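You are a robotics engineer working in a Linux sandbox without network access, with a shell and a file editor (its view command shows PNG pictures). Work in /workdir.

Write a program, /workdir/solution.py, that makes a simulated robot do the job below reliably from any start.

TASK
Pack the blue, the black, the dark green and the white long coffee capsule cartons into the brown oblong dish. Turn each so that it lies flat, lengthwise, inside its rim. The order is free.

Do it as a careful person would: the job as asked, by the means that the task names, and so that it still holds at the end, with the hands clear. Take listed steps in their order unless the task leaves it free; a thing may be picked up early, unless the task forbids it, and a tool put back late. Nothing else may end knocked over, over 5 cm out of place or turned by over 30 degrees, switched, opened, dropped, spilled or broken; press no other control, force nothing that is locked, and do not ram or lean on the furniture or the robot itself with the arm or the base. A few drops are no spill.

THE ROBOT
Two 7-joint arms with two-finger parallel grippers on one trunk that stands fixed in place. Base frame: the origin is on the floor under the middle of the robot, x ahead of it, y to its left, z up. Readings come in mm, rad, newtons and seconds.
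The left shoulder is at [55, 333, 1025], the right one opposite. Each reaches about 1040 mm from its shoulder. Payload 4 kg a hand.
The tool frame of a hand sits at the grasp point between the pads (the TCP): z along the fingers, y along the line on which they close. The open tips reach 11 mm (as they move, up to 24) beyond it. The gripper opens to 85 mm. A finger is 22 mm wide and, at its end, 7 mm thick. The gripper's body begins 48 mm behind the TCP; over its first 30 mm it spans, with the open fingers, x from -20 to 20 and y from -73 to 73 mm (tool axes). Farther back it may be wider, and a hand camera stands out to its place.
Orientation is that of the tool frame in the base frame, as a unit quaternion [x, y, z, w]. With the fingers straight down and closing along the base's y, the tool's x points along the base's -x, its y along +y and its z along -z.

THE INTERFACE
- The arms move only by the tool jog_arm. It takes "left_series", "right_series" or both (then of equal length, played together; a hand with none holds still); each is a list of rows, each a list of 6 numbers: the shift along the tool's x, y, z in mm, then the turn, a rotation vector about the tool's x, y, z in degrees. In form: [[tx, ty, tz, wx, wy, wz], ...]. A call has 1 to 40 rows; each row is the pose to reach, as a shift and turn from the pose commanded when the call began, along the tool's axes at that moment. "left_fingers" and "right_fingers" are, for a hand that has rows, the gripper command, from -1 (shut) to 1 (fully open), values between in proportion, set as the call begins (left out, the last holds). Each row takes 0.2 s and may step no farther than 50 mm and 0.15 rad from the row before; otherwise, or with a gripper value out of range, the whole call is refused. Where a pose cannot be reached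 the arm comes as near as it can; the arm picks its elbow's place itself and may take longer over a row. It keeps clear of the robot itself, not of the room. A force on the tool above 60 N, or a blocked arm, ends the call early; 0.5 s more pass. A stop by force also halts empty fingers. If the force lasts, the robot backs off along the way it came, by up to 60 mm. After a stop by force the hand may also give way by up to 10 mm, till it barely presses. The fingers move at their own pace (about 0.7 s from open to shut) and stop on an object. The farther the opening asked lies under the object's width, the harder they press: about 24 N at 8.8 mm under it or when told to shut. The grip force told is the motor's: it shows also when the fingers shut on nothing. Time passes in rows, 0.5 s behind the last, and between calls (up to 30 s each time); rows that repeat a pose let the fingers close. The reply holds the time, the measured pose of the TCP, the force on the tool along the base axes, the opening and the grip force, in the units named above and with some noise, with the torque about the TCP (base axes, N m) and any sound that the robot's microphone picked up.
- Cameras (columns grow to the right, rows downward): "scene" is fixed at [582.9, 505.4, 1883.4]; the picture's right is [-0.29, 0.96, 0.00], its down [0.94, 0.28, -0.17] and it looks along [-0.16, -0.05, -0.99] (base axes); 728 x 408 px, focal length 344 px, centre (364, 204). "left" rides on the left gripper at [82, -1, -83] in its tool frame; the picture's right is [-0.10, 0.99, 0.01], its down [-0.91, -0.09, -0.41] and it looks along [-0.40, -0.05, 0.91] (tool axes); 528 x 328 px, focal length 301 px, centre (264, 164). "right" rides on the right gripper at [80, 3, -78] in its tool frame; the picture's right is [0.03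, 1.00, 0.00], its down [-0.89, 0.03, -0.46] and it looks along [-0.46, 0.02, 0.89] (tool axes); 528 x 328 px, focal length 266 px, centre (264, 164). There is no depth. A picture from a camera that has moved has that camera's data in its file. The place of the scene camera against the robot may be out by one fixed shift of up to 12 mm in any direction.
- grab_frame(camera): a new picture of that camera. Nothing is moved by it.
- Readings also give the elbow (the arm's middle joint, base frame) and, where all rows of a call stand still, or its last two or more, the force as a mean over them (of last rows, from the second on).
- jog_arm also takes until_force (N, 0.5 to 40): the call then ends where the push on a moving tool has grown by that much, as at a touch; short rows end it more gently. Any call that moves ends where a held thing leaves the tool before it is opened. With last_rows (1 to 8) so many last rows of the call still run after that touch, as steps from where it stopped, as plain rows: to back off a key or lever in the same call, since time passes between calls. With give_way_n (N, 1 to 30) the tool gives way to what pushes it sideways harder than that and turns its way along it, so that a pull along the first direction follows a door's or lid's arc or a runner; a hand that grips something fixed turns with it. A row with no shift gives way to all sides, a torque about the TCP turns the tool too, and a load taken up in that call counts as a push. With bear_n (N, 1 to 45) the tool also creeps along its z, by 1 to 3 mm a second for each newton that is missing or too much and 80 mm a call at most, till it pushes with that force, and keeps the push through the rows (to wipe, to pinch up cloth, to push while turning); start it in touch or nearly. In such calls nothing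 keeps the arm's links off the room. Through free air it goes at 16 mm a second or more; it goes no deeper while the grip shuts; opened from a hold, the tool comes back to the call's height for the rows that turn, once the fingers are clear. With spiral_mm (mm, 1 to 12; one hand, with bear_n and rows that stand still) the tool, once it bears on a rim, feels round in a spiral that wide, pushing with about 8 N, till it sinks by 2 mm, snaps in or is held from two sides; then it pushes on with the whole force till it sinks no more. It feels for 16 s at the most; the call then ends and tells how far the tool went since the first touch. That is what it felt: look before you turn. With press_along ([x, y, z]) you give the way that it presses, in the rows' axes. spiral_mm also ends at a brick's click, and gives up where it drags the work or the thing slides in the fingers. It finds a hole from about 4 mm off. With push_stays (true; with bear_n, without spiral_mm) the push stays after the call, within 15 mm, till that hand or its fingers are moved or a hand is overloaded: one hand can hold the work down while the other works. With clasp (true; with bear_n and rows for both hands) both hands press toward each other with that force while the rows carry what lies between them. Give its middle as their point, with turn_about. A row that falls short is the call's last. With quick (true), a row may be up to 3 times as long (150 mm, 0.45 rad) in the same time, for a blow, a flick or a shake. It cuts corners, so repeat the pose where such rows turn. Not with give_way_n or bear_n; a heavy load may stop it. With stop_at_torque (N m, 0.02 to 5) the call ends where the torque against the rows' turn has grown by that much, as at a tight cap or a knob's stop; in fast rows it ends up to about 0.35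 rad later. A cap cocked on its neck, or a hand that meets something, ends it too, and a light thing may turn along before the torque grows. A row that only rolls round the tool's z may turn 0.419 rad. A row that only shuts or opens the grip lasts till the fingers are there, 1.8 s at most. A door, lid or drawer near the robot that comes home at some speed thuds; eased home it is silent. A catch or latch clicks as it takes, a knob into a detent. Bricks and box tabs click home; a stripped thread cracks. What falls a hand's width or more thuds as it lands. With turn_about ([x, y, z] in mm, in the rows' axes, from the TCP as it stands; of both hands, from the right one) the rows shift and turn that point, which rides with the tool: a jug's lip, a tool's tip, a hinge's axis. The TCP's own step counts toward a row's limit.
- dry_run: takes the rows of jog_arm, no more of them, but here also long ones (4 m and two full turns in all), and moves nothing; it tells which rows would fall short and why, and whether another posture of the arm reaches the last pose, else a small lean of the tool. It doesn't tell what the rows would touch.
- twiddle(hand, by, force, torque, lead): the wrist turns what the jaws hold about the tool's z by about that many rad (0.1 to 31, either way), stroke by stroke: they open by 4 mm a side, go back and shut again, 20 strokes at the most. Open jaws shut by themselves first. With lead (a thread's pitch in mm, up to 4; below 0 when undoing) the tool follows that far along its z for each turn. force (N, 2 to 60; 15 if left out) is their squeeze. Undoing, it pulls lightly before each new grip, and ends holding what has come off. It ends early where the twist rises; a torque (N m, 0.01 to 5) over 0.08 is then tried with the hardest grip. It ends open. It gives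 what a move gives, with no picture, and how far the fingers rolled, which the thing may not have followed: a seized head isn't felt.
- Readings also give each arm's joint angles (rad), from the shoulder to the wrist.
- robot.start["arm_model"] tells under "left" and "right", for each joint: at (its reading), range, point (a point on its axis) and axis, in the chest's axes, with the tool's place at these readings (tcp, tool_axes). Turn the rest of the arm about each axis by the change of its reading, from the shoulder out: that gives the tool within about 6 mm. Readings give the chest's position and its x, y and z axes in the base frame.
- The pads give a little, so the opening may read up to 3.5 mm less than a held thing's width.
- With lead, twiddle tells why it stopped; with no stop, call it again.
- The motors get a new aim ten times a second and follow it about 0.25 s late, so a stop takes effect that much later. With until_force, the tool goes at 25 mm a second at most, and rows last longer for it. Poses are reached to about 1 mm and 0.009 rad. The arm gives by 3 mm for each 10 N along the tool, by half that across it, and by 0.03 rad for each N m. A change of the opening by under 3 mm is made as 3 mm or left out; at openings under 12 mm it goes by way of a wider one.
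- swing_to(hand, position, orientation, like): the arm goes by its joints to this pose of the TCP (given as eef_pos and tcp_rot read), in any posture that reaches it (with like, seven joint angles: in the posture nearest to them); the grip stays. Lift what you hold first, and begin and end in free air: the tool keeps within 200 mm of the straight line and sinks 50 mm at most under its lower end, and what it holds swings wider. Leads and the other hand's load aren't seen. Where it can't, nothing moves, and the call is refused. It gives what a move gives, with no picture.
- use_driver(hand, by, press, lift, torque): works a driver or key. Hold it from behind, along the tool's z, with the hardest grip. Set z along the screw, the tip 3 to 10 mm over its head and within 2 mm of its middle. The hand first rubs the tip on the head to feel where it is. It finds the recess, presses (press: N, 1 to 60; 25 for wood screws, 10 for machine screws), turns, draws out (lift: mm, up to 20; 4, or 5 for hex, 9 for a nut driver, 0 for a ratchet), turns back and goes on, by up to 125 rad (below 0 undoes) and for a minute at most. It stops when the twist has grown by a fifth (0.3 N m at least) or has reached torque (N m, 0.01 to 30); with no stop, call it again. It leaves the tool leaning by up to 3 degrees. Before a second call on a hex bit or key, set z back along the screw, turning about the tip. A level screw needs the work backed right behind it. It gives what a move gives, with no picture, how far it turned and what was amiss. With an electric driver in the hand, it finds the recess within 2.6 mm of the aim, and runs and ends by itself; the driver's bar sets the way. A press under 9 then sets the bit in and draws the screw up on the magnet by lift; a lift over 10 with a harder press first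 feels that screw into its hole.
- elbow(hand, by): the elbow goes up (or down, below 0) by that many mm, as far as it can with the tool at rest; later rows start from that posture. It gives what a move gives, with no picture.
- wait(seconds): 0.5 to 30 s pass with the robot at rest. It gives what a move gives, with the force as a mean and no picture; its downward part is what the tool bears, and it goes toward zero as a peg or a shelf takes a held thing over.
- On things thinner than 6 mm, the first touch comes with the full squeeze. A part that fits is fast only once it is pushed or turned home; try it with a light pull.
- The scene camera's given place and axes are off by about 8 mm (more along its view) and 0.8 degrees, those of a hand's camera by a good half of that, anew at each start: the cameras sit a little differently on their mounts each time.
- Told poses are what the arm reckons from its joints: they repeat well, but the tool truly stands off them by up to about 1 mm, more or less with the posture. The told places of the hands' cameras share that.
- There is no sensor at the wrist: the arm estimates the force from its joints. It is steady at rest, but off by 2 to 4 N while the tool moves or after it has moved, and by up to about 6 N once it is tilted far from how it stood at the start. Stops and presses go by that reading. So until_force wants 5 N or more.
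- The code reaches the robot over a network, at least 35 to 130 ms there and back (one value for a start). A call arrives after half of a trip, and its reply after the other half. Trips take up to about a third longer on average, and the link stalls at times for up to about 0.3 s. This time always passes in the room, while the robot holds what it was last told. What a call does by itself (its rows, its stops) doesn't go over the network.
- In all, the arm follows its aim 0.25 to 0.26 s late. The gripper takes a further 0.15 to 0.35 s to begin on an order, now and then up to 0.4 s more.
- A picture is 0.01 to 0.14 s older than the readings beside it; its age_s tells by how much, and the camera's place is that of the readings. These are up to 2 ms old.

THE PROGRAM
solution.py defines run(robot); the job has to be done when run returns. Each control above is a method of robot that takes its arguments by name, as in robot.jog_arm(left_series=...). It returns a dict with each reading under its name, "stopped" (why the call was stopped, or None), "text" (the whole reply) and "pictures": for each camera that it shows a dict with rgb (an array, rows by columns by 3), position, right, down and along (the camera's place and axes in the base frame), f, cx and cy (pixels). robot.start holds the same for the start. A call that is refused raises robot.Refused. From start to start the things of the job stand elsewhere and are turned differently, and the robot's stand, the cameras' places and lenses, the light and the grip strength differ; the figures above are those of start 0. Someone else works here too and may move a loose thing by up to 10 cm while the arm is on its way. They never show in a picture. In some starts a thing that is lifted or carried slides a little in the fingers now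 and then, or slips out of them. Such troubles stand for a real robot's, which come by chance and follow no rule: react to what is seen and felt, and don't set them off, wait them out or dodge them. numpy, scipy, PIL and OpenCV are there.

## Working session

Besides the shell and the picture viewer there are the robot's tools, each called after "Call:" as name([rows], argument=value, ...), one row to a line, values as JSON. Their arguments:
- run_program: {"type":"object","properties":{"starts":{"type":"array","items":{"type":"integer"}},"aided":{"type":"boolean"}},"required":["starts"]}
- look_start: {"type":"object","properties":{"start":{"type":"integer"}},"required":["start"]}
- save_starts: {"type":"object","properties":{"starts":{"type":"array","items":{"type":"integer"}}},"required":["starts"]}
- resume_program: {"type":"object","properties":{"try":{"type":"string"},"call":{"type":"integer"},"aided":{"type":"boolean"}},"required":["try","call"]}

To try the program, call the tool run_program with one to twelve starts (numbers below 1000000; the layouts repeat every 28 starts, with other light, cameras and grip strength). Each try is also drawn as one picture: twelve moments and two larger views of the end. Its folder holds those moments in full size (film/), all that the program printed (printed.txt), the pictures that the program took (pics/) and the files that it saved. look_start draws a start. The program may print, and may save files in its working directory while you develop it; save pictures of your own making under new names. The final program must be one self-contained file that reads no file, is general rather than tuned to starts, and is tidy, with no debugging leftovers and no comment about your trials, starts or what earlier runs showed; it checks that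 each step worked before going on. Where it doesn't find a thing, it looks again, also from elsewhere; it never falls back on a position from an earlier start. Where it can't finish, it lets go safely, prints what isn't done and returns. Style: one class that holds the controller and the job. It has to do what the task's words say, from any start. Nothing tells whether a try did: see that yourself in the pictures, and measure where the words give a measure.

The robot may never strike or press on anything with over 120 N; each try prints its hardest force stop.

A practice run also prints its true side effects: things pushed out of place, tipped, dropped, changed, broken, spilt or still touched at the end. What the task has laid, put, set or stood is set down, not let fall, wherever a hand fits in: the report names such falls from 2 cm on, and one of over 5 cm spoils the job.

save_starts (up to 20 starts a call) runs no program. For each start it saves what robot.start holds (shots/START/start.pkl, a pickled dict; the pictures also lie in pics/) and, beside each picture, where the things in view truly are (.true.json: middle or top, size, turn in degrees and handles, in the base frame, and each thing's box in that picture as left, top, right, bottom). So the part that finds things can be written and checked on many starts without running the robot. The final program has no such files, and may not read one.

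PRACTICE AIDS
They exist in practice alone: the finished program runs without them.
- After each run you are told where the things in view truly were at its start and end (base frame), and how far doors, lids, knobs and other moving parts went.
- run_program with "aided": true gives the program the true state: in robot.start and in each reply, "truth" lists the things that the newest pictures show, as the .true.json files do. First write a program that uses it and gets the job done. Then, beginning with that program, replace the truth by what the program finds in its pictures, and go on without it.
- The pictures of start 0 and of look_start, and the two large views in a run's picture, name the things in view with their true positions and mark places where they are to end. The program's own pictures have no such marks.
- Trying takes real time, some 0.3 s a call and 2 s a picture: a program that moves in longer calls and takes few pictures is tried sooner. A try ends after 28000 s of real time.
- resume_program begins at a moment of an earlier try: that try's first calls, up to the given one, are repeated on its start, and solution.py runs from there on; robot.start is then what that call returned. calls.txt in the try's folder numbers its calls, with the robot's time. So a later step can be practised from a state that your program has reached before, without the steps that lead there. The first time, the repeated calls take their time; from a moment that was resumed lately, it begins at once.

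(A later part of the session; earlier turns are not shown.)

Call:
run_program(starts=[1356,1385,1414,1443,1472,1501,1530,1559,1588,1617,1646,1675])

```text
start 1356: the program ran to its end; ended at 248 s after 123 calls; force stops 0; side effects: none; picture: runs/020_start1356/film.png
truly, at the start (base frame, mm): coffee capsule box middle [189.0, 635.0, 774.0], turned -148.0 degrees; gratin dish top [504.0, 549.0, 762.0], turned 133.0 degrees; coffee capsule box middle [666.0, 252.0, 774.0], turned -111.0 degrees; coffee capsule box middle [482.0, 921.0, 774.0], turned -77.0 degrees; coffee capsule box middle [834.0, 150.0, 774.0], turned -58.0 degrees; candlestick middle [303.0, 976.0, 826.0], turned 98.0 degrees; clementine middle [77.0, 1114.0, 795.0], turned 150.0 degrees; fruit bowl middle [78.0, 1117.0, 792.0], turned 150.0 degrees; wine glass middle [280.0, 1147.0, 823.0], turned 95.0 degrees
truly, at the end (base frame, mm): coffee capsule box middle [563.0, 487.0, 780.0], turned 133.0 degrees; gratin dish top [504.0, 549.0, 762.0], turned 133.0 degrees; coffee capsule box middle [539.0, 514.0, 780.0], turned -47.0 degrees; coffee capsule box middle [514.0, 541.0, 780.0], turned -48.0 degrees; coffee capsule box middle [469.0, 590.0, 780.0], turned -48.0 degrees; gratin dish middle [504.0, 549.0, 783.0], turned 133.0 degrees
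Setback: the white carton slipped from the fingers.
Done: all four cartons lie flat and lengthwise in the dish.

start 1385: the program ran to its end; ended at 218 s after 112 calls; force stops 0; side effects: none; picture: runs/020_start1385/film.png
truly, at the start (base frame, mm): coffee capsule box middle [567.0, -220.0, 784.0], turned 104.0 degrees; gratin dish top [454.0, -466.0, 772.0], turned 47.0 degrees; coffee capsule box middle [379.0, -738.0, 784.0], turned 41.0 degrees; coffee capsule box middle [31.0, -709.0, 784.0], turned -52.0 degrees; coffee capsule box middle [719.0, -341.0, 784.0], turned 90.0 degrees; gratin dish middle [454.0, -466.0, 793.0], turned 47.0 degrees; wine glass middle [570.0, -942.0, 833.0], turned 27.0 degrees
truly, at the end (base frame, mm): coffee capsule box middle [461.0, -459.0, 790.0], turned 48.0 degrees; gratin dish top [454.0, -466.0, 772.0], turned 47.0 degrees; coffee capsule box middle [417.0, -509.0, 790.0], turned 48.0 degrees; coffee capsule box middle [509.0, -405.0, 790.0], turned 48.0 degrees; coffee capsule box middle [485.0, -432.0, 790.0], turned 48.0 degrees; gratin dish middle [454.0, -466.0, 793.0], turned 47.0 degrees
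Done: all four cartons lie flat and lengthwise in the dish.

start 1414: the program ran to its end; ended at 238 s after 108 calls; force stops 0; side effects: none; picture: runs/020_start1414/film.png
truly, at the start (base frame, mm): coffee capsule box middle [266.0, 486.0, 782.0], turned -145.0 degrees; gratin dish top [662.0, 453.0, 770.0], turned -72.0 degrees; coffee capsule box middle [347.0, 623.0, 782.0], turned 74.0 degrees; coffee capsule box middle [652.0, 31.0, 782.0], turned -144.0 degrees; coffee capsule box middle [859.0, 156.0, 782.0], turned -164.0 degrees; gratin dish middle [662.0, 453.0, 792.0], turned -72.0 degrees; candlestick middle [369.0, 864.0, 834.0], turned 81.0 degrees; table fork middle [618.0, 924.0, 767.0], turned 98.0 degrees
truly, at the end (base frame, mm): coffee capsule box middle [664.0, 443.0, 788.0], turned 107.0 degrees; gratin dish top [662.0, 453.0, 770.0], turned -72.0 degrees; coffee capsule box middle [676.0, 409.0, 788.0], turned 107.0 degrees; coffee capsule box middle [689.0, 375.0, 788.0], turned -73.0 degrees; coffee capsule box middle [645.0, 507.0, 788.0], turned -72.0 degrees
Done: all four cartons lie flat and lengthwise in the dish.

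start 1443: the program ran to its end; ended at 232 s after 110 calls; force stops 0; side effects: none; picture: runs/020_start1443/film.png
truly, at the start (base frame, mm): coffee capsule box middle [335.0, 902.0, 785.0], turned -154.0 degrees; gratin dish top [696.0, 641.0, 773.0], turned -48.0 degrees; coffee capsule box middle [857.0, 367.0, 785.0], turned -140.0 degrees; coffee capsule box middle [602.0, 911.0, 785.0], turned 68.0 degrees; coffee capsule box middle [1021.0, 501.0, 785.0], turned 136.0 degrees
truly, at the end (base frame, mm): coffee capsule box middle [754.0, 579.0, 791.0], turned 133.0 degrees; gratin dish top [696.0, 641.0, 773.0], turned -48.0 degrees; coffee capsule box middle [730.0, 606.0, 791.0], turned -47.0 degrees; coffee capsule box middle [705.0, 633.0, 791.0], turned 133.0 degrees; coffee capsule box middle [659.0, 684.0, 791.0], turned 133.0 degrees
Done: all four cartons lie flat and lengthwise in the dish.

start 1472: the program ran to its end; ended at 311 s after 143 calls; force stops 0; side effects: none; picture: runs/020_start1472/film.png
truly, at the start (base frame, mm): coffee capsule box middle [715.0, 335.0, 780.0], turned 121.0 degrees; gratin dish top [458.0, 437.0, 768.0], turned 42.0 degrees; coffee capsule box middle [116.0, 627.0, 780.0], turned 170.0 degrees; coffee capsule box middle [752.0, 138.0, 780.0], turned -132.0 degrees; coffee capsule box middle [262.0, 775.0, 780.0], turned 48.0 degrees; gratin dish middle [458.0, 437.0, 789.0], turned 42.0 degrees; candlestick middle [282.0, 884.0, 832.0], turned 98.0 degrees
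truly, at the end (base frame, mm): coffee capsule box middle [468.0, 445.0, 786.0], turned -138.0 degrees; gratin dish top [458.0, 437.0, 768.0], turned 42.0 degrees; coffee capsule box middle [495.0, 468.0, 786.0], turned 42.0 degrees; coffee capsule box middle [418.0, 399.0, 786.0], turned -138.0 degrees; coffee capsule box middle [523.0, 492.0, 786.0], turned 42.0 degrees; gratin dish middle [458.0, 437.0, 789.0], turned 42.0 degrees
Setback: the white carton could not be laid down.
Setback: the black carton slipped from the fingers.
Done: all four cartons lie flat and lengthwise in the dish.

start 1501: the program ran to its end; ended at 315 s after 150 calls; force stops 0; side effects: none; picture: runs/020_start1501/film.png
truly, at the start (base frame, mm): coffee capsule box middle [931.0, 457.0, 783.0], turned -144.0 degrees; gratin dish top [661.0, 796.0, 771.0], turned -145.0 degrees; coffee capsule box middle [479.0, 1071.0, 783.0], turned -45.0 degrees; coffee capsule box middle [797.0, 337.0, 783.0], turned -116.0 degrees; coffee capsule box middle [408.0, 716.0, 783.0], turned -123.0 degrees; gratin dish middle [661.0, 796.0, 793.0], turned -145.0 degrees
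truly, at the end (base frame, mm): coffee capsule box middle [615.0, 763.0, 789.0], turned 35.0 degrees; gratin dish top [661.0, 796.0, 771.0], turned -145.0 degrees; coffee capsule box middle [670.0, 803.0, 789.0], turned 37.0 degrees; coffee capsule box middle [699.0, 824.0, 789.0], turned 37.0 degrees; coffee capsule box middle [732.0, 844.0, 789.0], turned -145.0 degrees
Setback: the black carton slipped from the fingers.
Done: all four cartons lie flat and lengthwise in the dish.

start 1530: the program ran to its end; ended at 280 s after 134 calls; force stops 0; side effects: none; picture: runs/020_start1530/film.png
truly, at the start (base frame, mm): coffee capsule box middle [748.0, 249.0, 784.0], turned -120.0 degrees; gratin dish top [515.0, 451.0, 772.0], turned 136.0 degrees; coffee capsule box middle [372.0, 681.0, 784.0], turned 32.0 degrees; coffee capsule box middle [701.0, 46.0, 784.0], turned 36.0 degrees; coffee capsule box middle [102.0, 611.0, 784.0], turned -83.0 degrees; gratin dish middle [515.0, 451.0, 793.0], turned 136.0 degrees
truly, at the end (base frame, mm): coffee capsule box middle [526.0, 441.0, 790.0], turned -44.0 degrees; gratin dish top [515.0, 451.0, 772.0], turned 136.0 degrees; coffee capsule box middle [552.0, 416.0, 790.0], turned -44.0 degrees; coffee capsule box middle [478.0, 486.0, 790.0], turned 136.0 degrees; coffee capsule box middle [579.0, 393.0, 790.0], turned 136.0 degrees; gratin dish middle [515.0, 451.0, 793.0], turned 136.0 degrees
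Setback: the dark green carton has moved.
Setback: the black carton slipped from the fingers.
Done: all four cartons lie flat and lengthwise in the dish.

start 1559: the program ran to its end; ended at 260 s after 121 calls; force stops 0; side effects: none; picture: runs/020_start1559/film.png
truly, at the start (base frame, mm): coffee capsule box middle [709.0, -343.0, 768.0], turned 120.0 degrees; gratin dish top [626.0, -676.0, 756.0], turned 162.0 degrees; coffee capsule box middle [77.0, -659.0, 768.0], turned -44.0 degrees; coffee capsule box middle [236.0, -928.0, 768.0], turned 87.0 degrees; coffee capsule box middle [552.0, -341.0, 768.0], turned 128.0 degrees; gratin dish middle [626.0, -676.0, 777.0], turned 162.0 degrees
truly, at the end (base frame, mm): coffee capsule box middle [573.0, -659.0, 774.0], turned 162.0 degrees; gratin dish top [626.0, -676.0, 756.0], turned 162.0 degrees; coffee capsule box middle [671.0, -692.0, 774.0], turned -19.0 degrees; coffee capsule box middle [706.0, -703.0, 774.0], turned 161.0 degrees; coffee capsule box middle [636.0, -680.0, 774.0], turned 161.0 degrees
Setback: the blue carton has moved.
Done: all four cartons lie flat and lengthwise in the dish.

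start 1588: the program ran to its end; ended at 285 s after 148 calls; force stops 0; side effects: none; picture: runs/020_start1588/film.png
truly, at the start (base frame, mm): coffee capsule box middle [214.0, 1002.0, 774.0], turned -97.0 degrees; gratin dish top [692.0, 802.0, 762.0], turned -45.0 degrees; coffee capsule box middle [437.0, 945.0, 774.0], turned 126.0 degrees; coffee capsule box middle [792.0, 392.0, 774.0], turned 125.0 degrees; coffee capsule box middle [961.0, 656.0, 774.0], turned -12.0 degrees
truly, at the end (base frame, mm): coffee capsule box middle [726.0, 766.0, 780.0], turned -45.0 degrees; gratin dish top [692.0, 802.0, 762.0], turned -45.0 degrees; coffee capsule box middle [626.0, 854.0, 780.0], turned 135.0 degrees; coffee capsule box middle [753.0, 742.0, 780.0], turned 135.0 degrees; coffee capsule box middle [683.0, 812.0, 780.0], turned 127.0 degrees
Setback: the fingers met something on their way down.
Setback: the white carton slipped from the fingers.
Done: all four cartons lie flat and lengthwise in the dish.

start 1617: the program ran to its end; ended at 253 s after 123 calls; force stops 0; side effects: none; picture: runs/020_start1617/film.png
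truly, at the start (base frame, mm): coffee capsule box middle [950.0, 461.0, 787.0], turned 67.0 degrees; gratin dish top [455.0, 498.0, 775.0], turned -41.0 degrees; coffee capsule box middle [131.0, 800.0, 787.0], turned -147.0 degrees; coffee capsule box middle [307.0, 669.0, 787.0], turned 119.0 degrees; coffee capsule box middle [841.0, 354.0, 787.0], turned 55.0 degrees; gratin dish middle [455.0, 498.0, 796.0], turned -41.0 degrees
truly, at the end (base frame, mm): coffee capsule box middle [414.0, 534.0, 793.0], turned -42.0 degrees; gratin dish top [455.0, 498.0, 775.0], turned -41.0 degrees; coffee capsule box middle [521.0, 444.0, 793.0], turned 139.0 degrees; coffee capsule box middle [492.0, 466.0, 793.0], turned 139.0 degrees; coffee capsule box middle [464.0, 490.0, 793.0], turned 139.0 degrees; gratin dish middle [455.0, 498.0, 796.0], turned -41.0 degrees
Setback: the black carton has moved.
Done: all four cartons lie flat and lengthwise in the dish.

start 1646: the program ran to its end; ended at 290 s after 120 calls; force stops 0; side effects: none; picture: runs/020_start1646/film.png
truly, at the start (base frame, mm): coffee capsule box middle [120.0, 687.0, 784.0], turned -146.0 degrees; gratin dish top [547.0, 647.0, 772.0], turned -130.0 degrees; coffee capsule box middle [851.0, 478.0, 784.0], turned -169.0 degrees; coffee capsule box middle [389.0, 893.0, 784.0], turned -69.0 degrees; coffee capsule box middle [688.0, 254.0, 784.0], turned -89.0 degrees; candlestick middle [243.0, 980.0, 836.0], turned 172.0 degrees
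truly, at the end (base frame, mm): coffee capsule box middle [580.0, 684.0, 790.0], turned -130.0 degrees; gratin dish top [547.0, 647.0, 772.0], turned -130.0 degrees; coffee capsule box middle [513.0, 605.0, 790.0], turned -130.0 degrees; coffee capsule box middle [603.0, 712.0, 790.0], turned -130.0 degrees; coffee capsule box middle [557.0, 656.0, 790.0], turned -130.0 degrees; gratin dish middle [547.0, 647.0, 794.0], turned -130.0 degrees
Setback: the blue carton has moved.
Done: all four cartons lie flat and lengthwise in the dish.

start 1675: the program ran to its end; ended at 432 s after 191 calls; force stops 0; side effects: none; picture: runs/020_start1675/film.png
truly, at the start (base frame, mm): coffee capsule box middle [672.0, 271.0, 771.0], turned -175.0 degrees; gratin dish top [590.0, 655.0, 759.0], turned 145.0 degrees; coffee capsule box middle [786.0, 441.0, 771.0], turned 55.0 degrees; coffee capsule box middle [185.0, 877.0, 771.0], turned -32.0 degrees; coffee capsule box middle [258.0, 518.0, 771.0], turned -122.0 degrees; gratin dish middle [590.0, 655.0, 780.0], turned 145.0 degrees
truly, at the end (base frame, mm): coffee capsule box middle [628.0, 629.0, 777.0], turned 145.0 degrees; gratin dish top [590.0, 655.0, 759.0], turned 145.0 degrees; coffee capsule box middle [545.0, 687.0, 777.0], turned 145.0 degrees; coffee capsule box middle [659.0, 610.0, 777.0], turned -35.0 degrees; coffee capsule box middle [599.0, 650.0, 777.0], turned 145.0 degrees
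Setback: the black carton has moved.
Setback: the black carton slipped from the fingers.
Setback: the white carton slipped from the fingers.
Setback: the dark green carton slipped from the fingers.
Setback: the dark green carton slipped from the fingers.
Setback: the dark green carton slipped from the fingers.
Done: all four cartons lie flat and lengthwise in the dish.
```

View /workdir/runs/020_start1588/film.png

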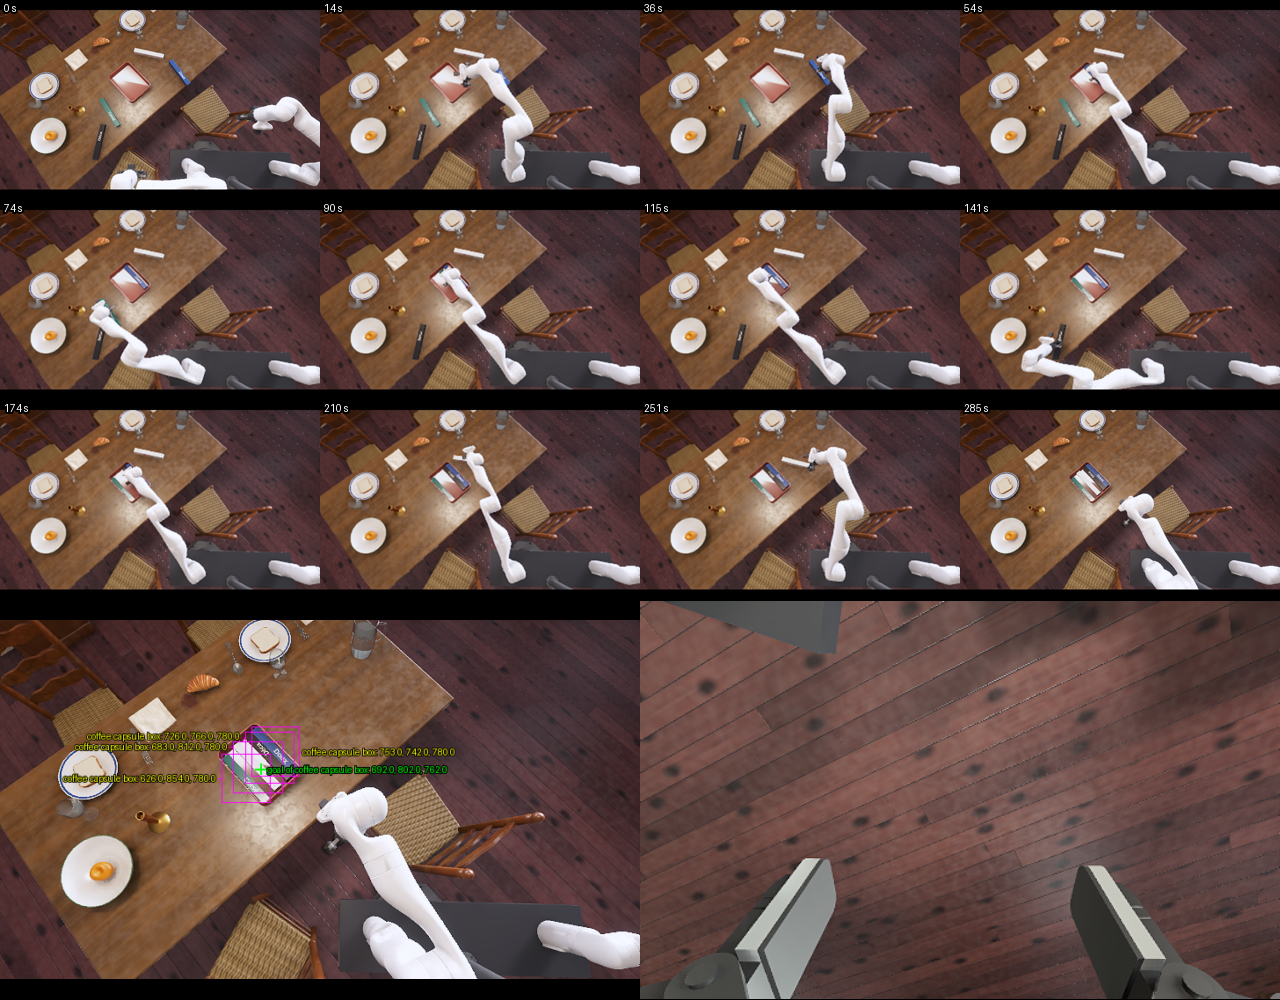

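```bash
cd /workdir && ls runs/020_start1588/pics | tail -6; python3 - <<'E'
import glob,cv2,numpy as np
ims=[]
for p in sorted(glob.glob('runs/019_*'))+sorted(glob.glob('runs/020_*')):
    im=cv2.imread(sorted(glob.glob(p+'/pics/*.png'))[-1])[:, 64:464]; im=cv2.resize(im,None,fx=.8,fy=.8,interpolation=cv2.INTER_AREA)
    cv2.putText(im,p[-4:],(4,16),0,.55,(0,255,255),2); ims.append(im)
cv2.imwrite('v/a.png',np.vstack([np.hstack(ims[k:k+6]) for k in range(0,24,6)]))
E
```

```text
171_left.json
171_left.png
176_left.json
176_left.png
178_left.json
178_left.png
```

View /workdir/v/a.png

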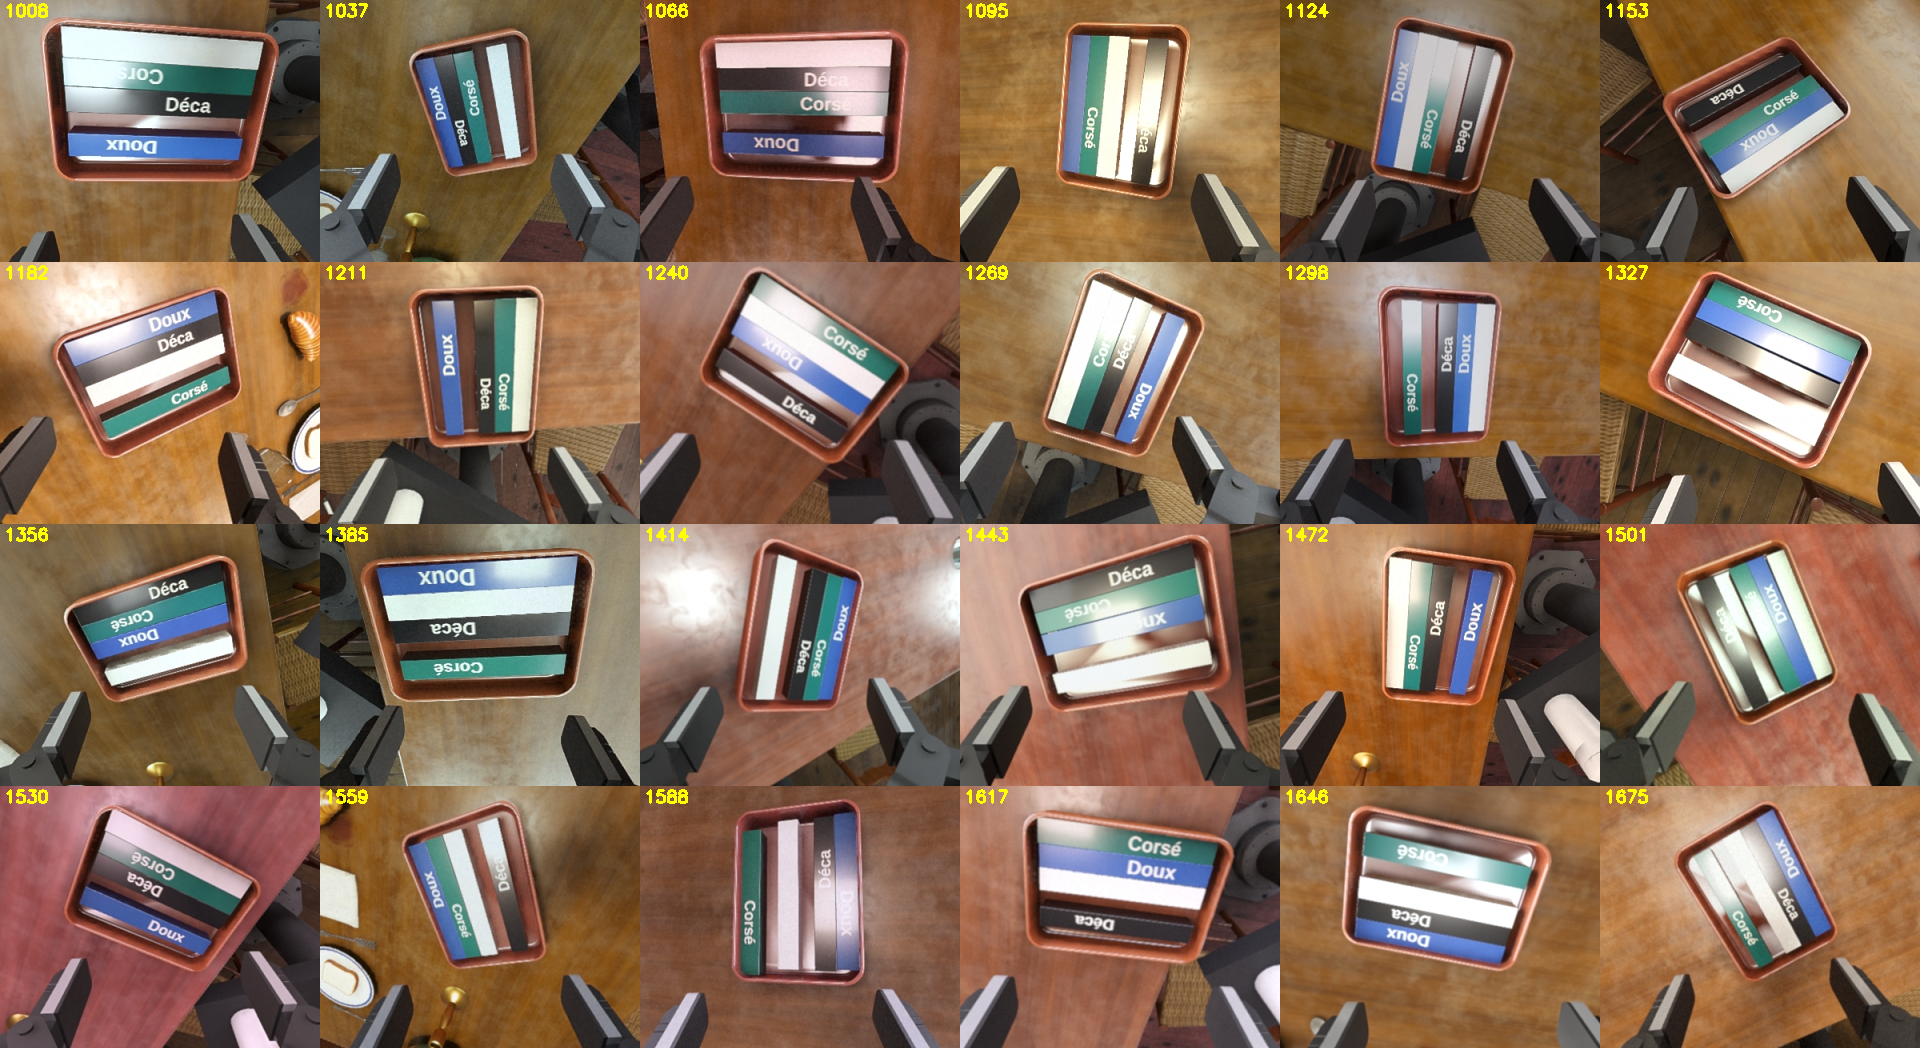

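```bash
cd /workdir && md5sum solution.py && wc -l solution.py && grep -n -E "open\(|truth|imwrite|pickle|\.save\(" solution.py | head
```

```text
1b23a8dc4957307dc717d51e7bfc3fdd  solution.py
1365 solution.py
```

Call:
run_program(starts=[1704,1733,1762,1791], aided=false)

```text
start 1704: the program ran to its end; ended at 239 s after 124 calls; force stops 0; side effects: none; picture: runs/021_start1704/film.png
truly, at the start (base frame, mm): coffee capsule box middle [411.0, -724.0, 787.0], turned -42.0 degrees; gratin dish top [620.0, -278.0, 775.0], turned 156.0 degrees; coffee capsule box middle [699.0, -486.0, 787.0], turned 143.0 degrees; coffee capsule box middle [662.0, -747.0, 787.0], turned -123.0 degrees; coffee capsule box middle [903.0, -67.0, 787.0], turned -167.0 degrees; gratin dish middle [620.0, -278.0, 796.0], turned 156.0 degrees
truly, at the end (base frame, mm): coffee capsule box middle [663.0, -299.0, 793.0], turned -24.0 degrees; gratin dish top [620.0, -278.0, 775.0], turned 156.0 degrees; coffee capsule box middle [696.0, -313.0, 793.0], turned 156.0 degrees; coffee capsule box middle [630.0, -283.0, 793.0], turned -24.0 degrees; coffee capsule box middle [567.0, -257.0, 793.0], turned 156.0 degrees
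Done: all four cartons lie flat and lengthwise in the dish.

start 1733: the program ran to its end; ended at 208 s after 108 calls; force stops 0; side effects: none; picture: runs/021_start1733/film.png
truly, at the start (base frame, mm): coffee capsule box middle [357.0, -851.0, 772.0], turned -84.0 degrees; gratin dish top [424.0, -471.0, 760.0], turned 50.0 degrees; coffee capsule box middle [736.0, -350.0, 772.0], turned -76.0 degrees; coffee capsule box middle [181.0, -640.0, 772.0], turned 107.0 degrees; coffee capsule box middle [664.0, -114.0, 772.0], turned 104.0 degrees; gratin dish middle [424.0, -471.0, 781.0], turned 50.0 degrees
truly, at the end (base frame, mm): coffee capsule box middle [387.0, -517.0, 778.0], turned -130.0 degrees; gratin dish top [424.0, -471.0, 760.0], turned 50.0 degrees; coffee capsule box middle [452.0, -437.0, 778.0], turned -130.0 degrees; coffee capsule box middle [428.0, -464.0, 778.0], turned -130.0 degrees; coffee capsule box middle [477.0, -411.0, 778.0], turned 50.0 degrees; gratin dish middle [424.0, -471.0, 781.0], turned 50.0 degrees
Done: all four cartons lie flat and lengthwise in the dish.

start 1762: the program ran to its end; ended at 303 s after 151 calls; force stops 0; side effects: none; picture: runs/021_start1762/film.png
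truly, at the start (base frame, mm): coffee capsule box middle [911.0, 481.0, 774.0], turned 83.0 degrees; gratin dish top [668.0, 709.0, 762.0], turned -26.0 degrees; coffee capsule box middle [800.0, 324.0, 774.0], turned 65.0 degrees; coffee capsule box middle [448.0, 889.0, 774.0], turned 134.0 degrees; coffee capsule box middle [375.0, 667.0, 774.0], turned 45.0 degrees; gratin dish middle [668.0, 709.0, 784.0], turned -26.0 degrees
truly, at the end (base frame, mm): coffee capsule box middle [618.0, 734.0, 780.0], turned 154.0 degrees; gratin dish top [668.0, 709.0, 762.0], turned -26.0 degrees; coffee capsule box middle [744.0, 673.0, 780.0], turned 155.0 degrees; coffee capsule box middle [680.0, 705.0, 780.0], turned 155.0 degrees; coffee capsule box middle [712.0, 689.0, 780.0], turned -25.0 degrees
Setback: the blue carton slipped from the fingers.
Setback: the dark green carton slipped from the fingers.
Setback: the blue carton slipped from the fingers.
Done: all four cartons lie flat and lengthwise in the dish.

start 1791: the program ran to its end; ended at 269 s after 138 calls; force stops 0; side effects: none; picture: runs/021_start1791/film.png
truly, at the start (base frame, mm): coffee capsule box middle [879.0, 692.0, 777.0], turned 148.0 degrees; gratin dish top [552.0, 776.0, 765.0], turned 142.0 degrees; coffee capsule box middle [438.0, 1110.0, 777.0], turned -52.0 degrees; coffee capsule box middle [780.0, 313.0, 777.0], turned -109.0 degrees; coffee capsule box middle [107.0, 913.0, 777.0], turned -160.0 degrees; gratin dish middle [552.0, 776.0, 787.0], turned 142.0 degrees
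truly, at the end (base frame, mm): coffee capsule box middle [509.0, 810.0, 783.0], turned 142.0 degrees; gratin dish top [552.0, 776.0, 765.0], turned 142.0 degrees; coffee capsule box middle [562.0, 769.0, 783.0], turned -38.0 degrees; coffee capsule box middle [589.0, 746.0, 783.0], turned -38.0 degrees; coffee capsule box middle [619.0, 725.0, 783.0], turned 142.0 degrees
Setback: the blue carton has moved.
Setback: the dark green carton slipped from the fingers.
Done: all four cartons lie flat and lengthwise in the dish.
```

View /workdir/runs/021_start1704/film.png

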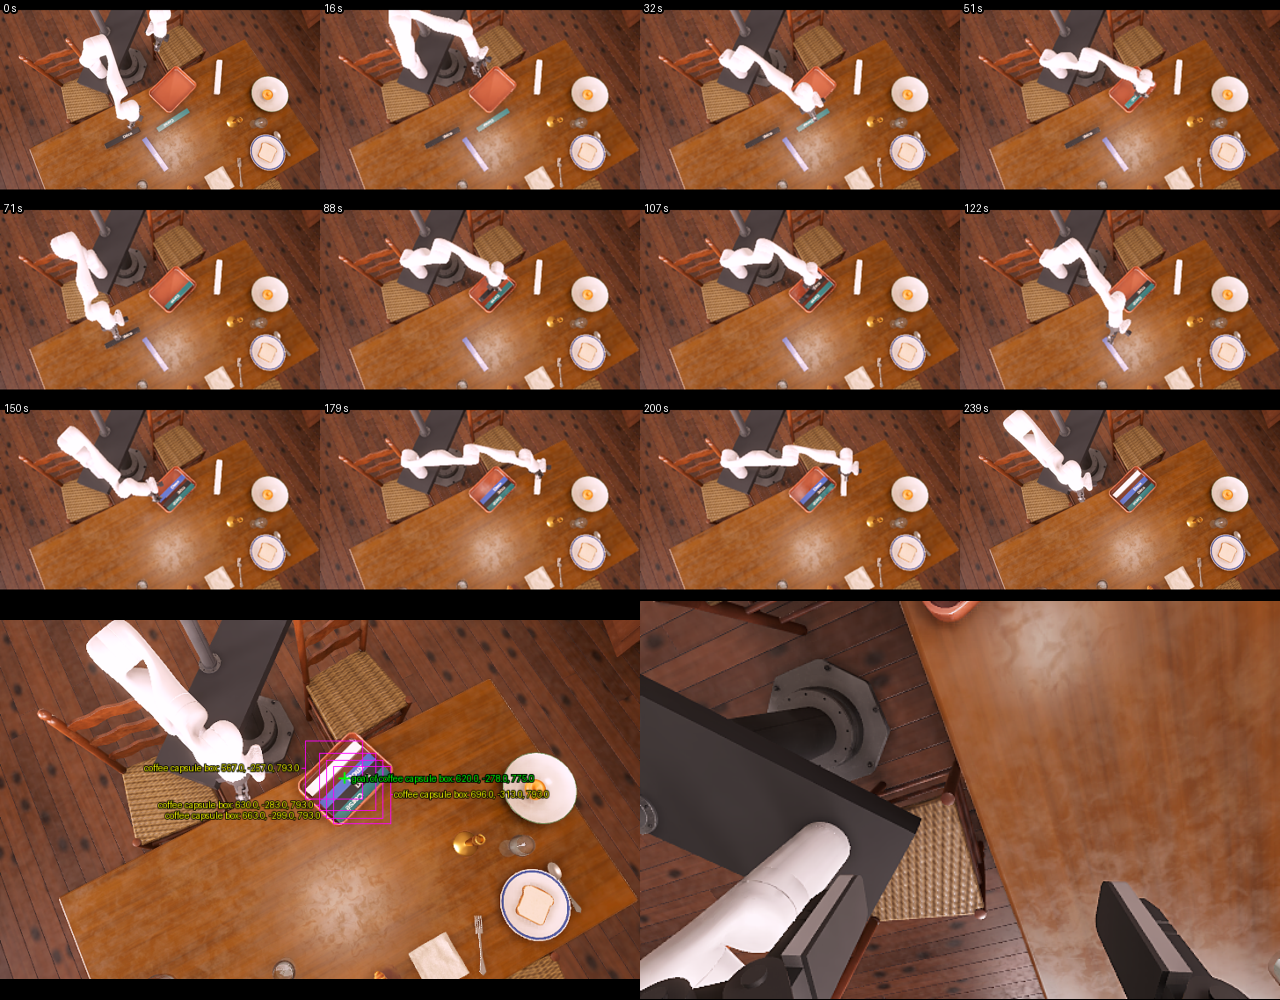

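View /workdir/runs/021_start1733/film.png

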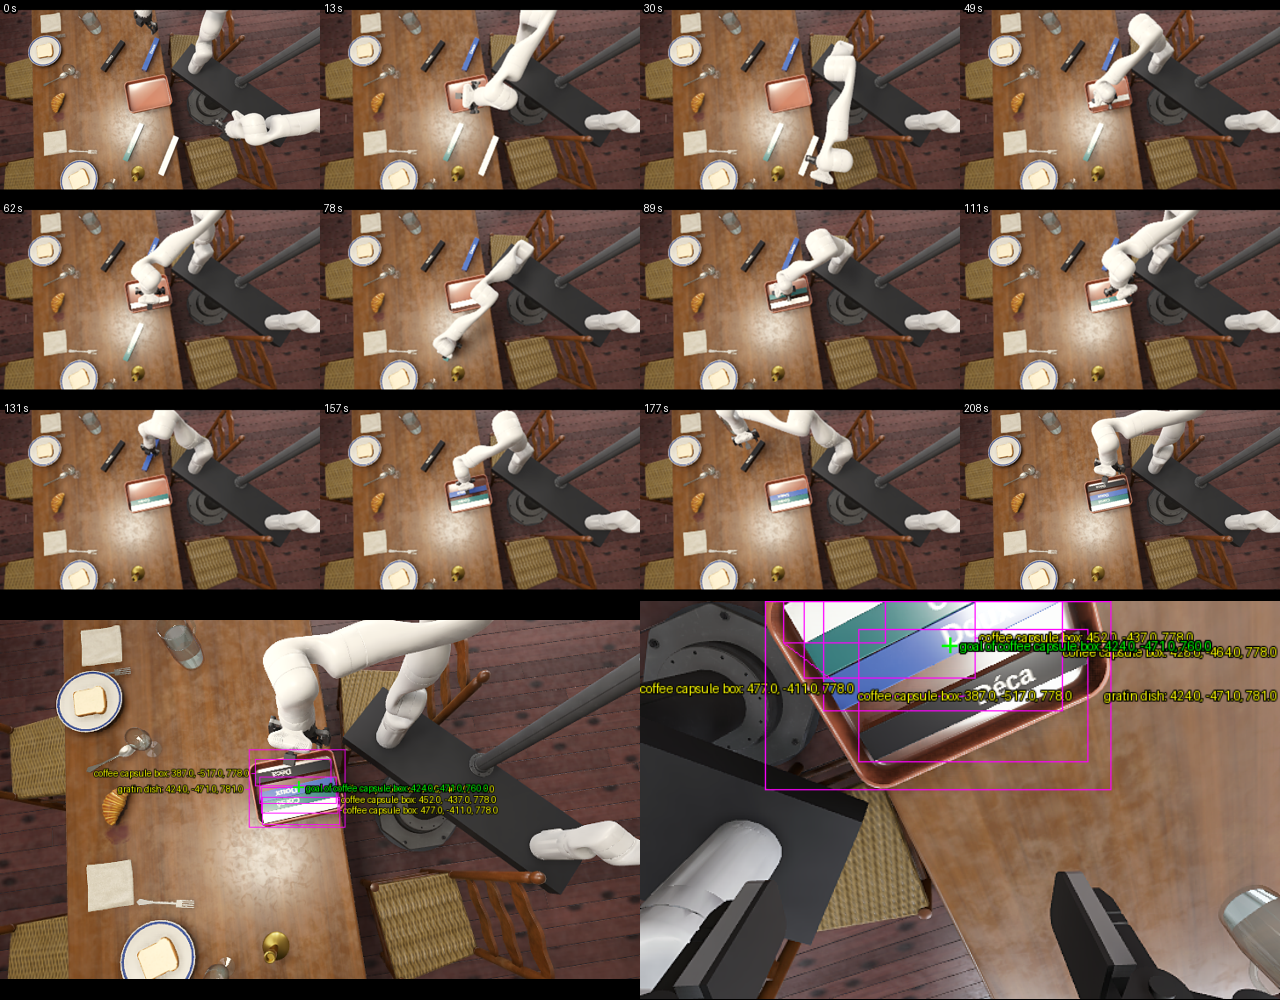

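View /workdir/runs/021_start1762/film.png

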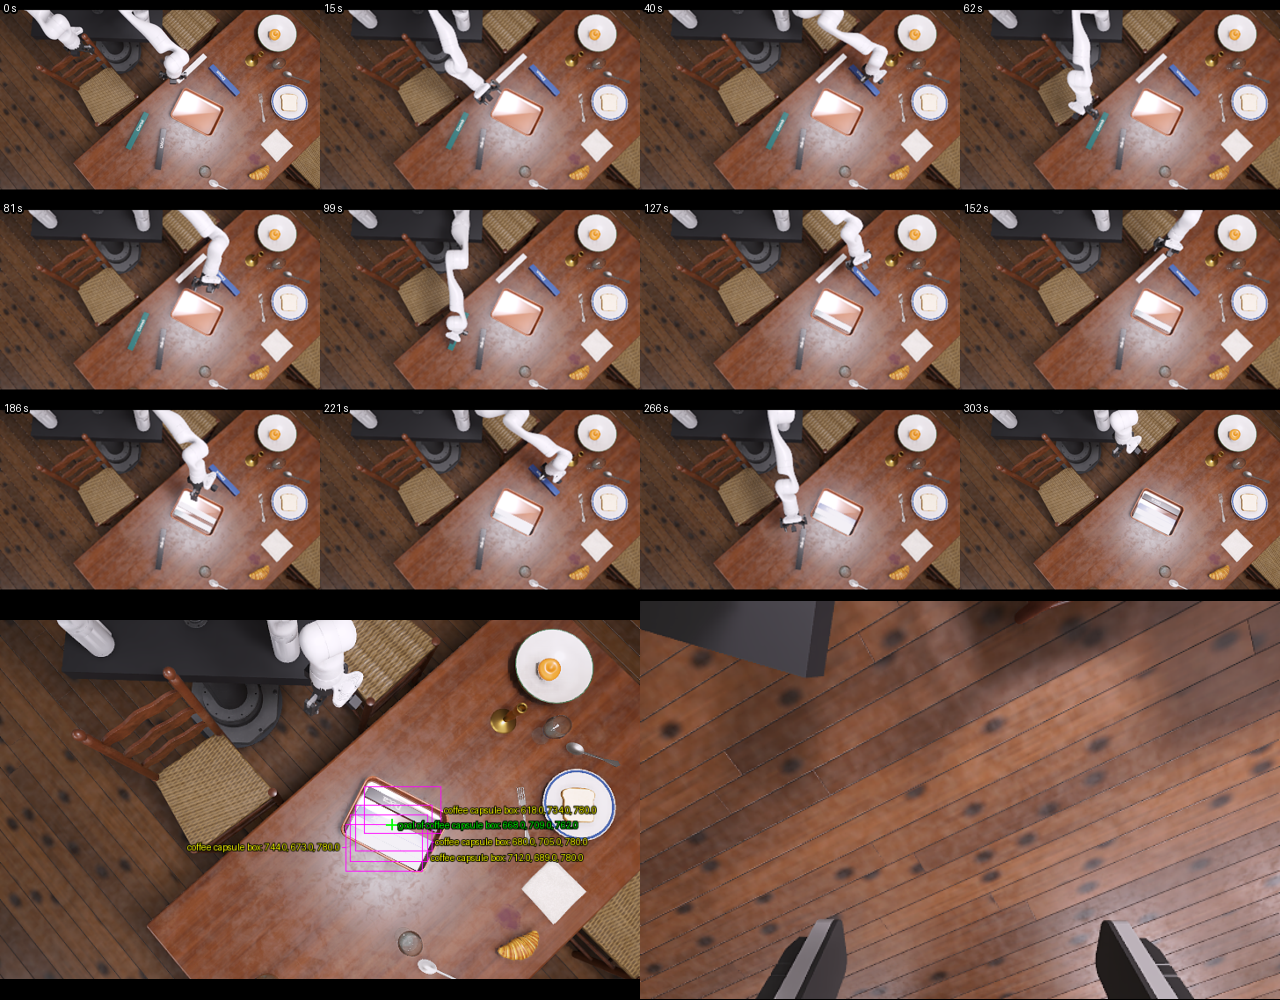

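View /workdir/runs/021_start1791/film.png

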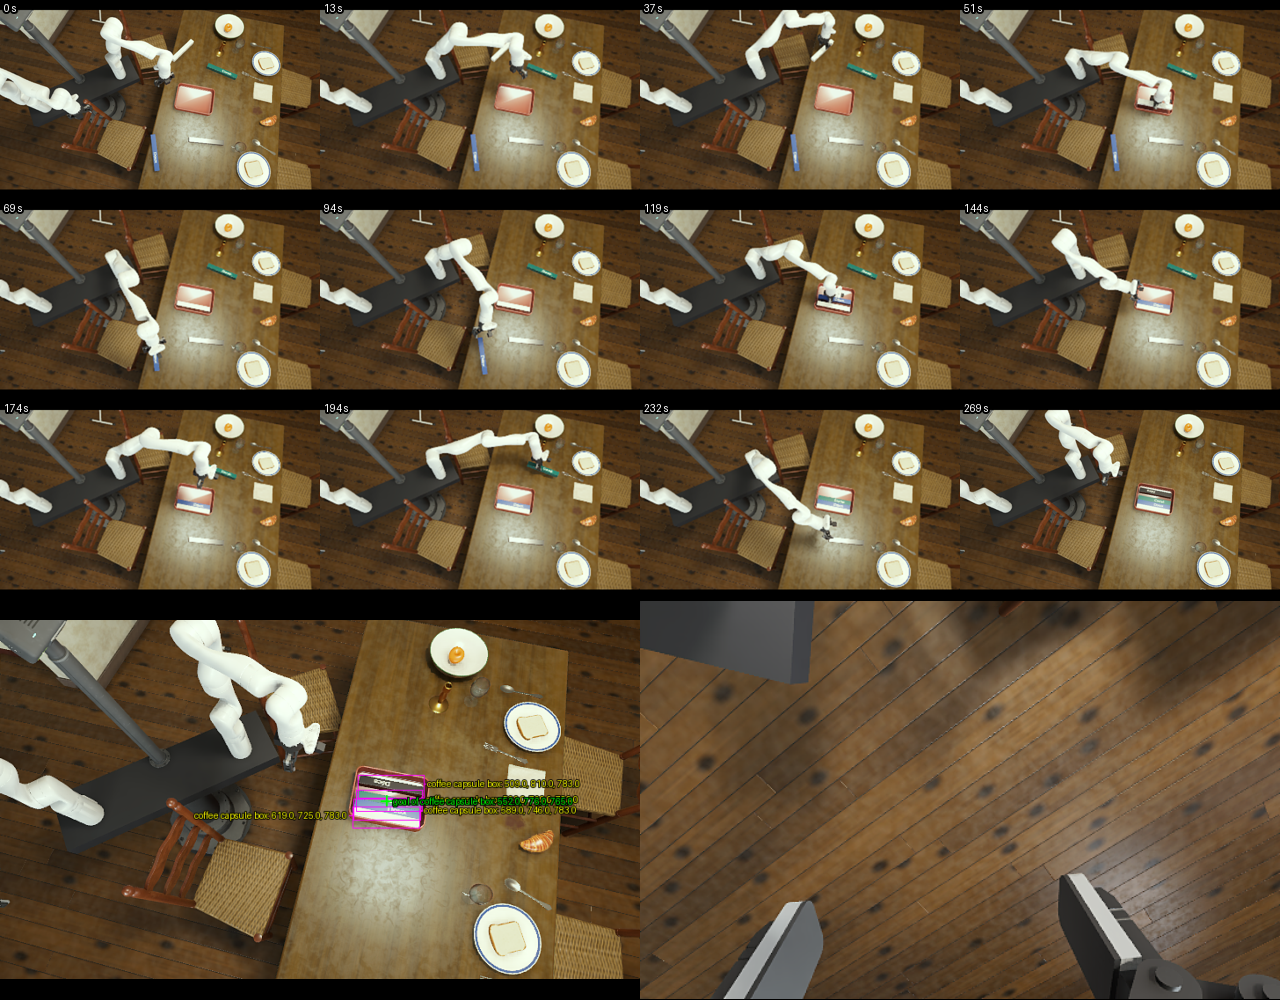

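```bash
cd /workdir && ls -d runs/019_* runs/020_* runs/021_* | wc -l
cat runs/019_*/printed.txt runs/020_*/printed.txt runs/021_*/printed.txt | sed -E 's/(blue|black|dark green|white)/X/' | sort | uniq -c
echo "tries with slips:"; grep -l slipped runs/019_*/printed.txt runs/020_*/printed.txt runs/021_*/printed.txt | wc -l
md5sum solution.py
```

```text
28
     28 Done: all four cartons lie flat and lengthwise in the dish.
      1 Setback: the X carton could not be laid down.
      8 Setback: the X carton has moved.
     27 Setback: the X carton slipped from the fingers.
      2 Setback: the fingers met something on their way down.
tries with slips:
14
1b23a8dc4957307dc717d51e7bfc3fdd  solution.py
```

```bash
cd /workdir && grep -c slipped runs/019_*/printed.txt runs/020_*/printed.txt runs/021_*/printed.txt | grep -v ':0'
```

```text
runs/019_start1095/printed.txt:3
runs/019_start1153/printed.txt:1
runs/019_start1182/printed.txt:1
runs/019_start1211/printed.txt:3
runs/019_start1240/printed.txt:2
runs/019_start1269/printed.txt:3
runs/020_start1356/printed.txt:1
runs/020_start1472/printed.txt:1
runs/020_start1501/printed.txt:1
runs/020_start1530/printed.txt:1
runs/020_start1588/printed.txt:1
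runs/020_start1675/printed.txt:5
runs/021_start1762/printed.txt:3
runs/021_start1791/printed.txt:1
```

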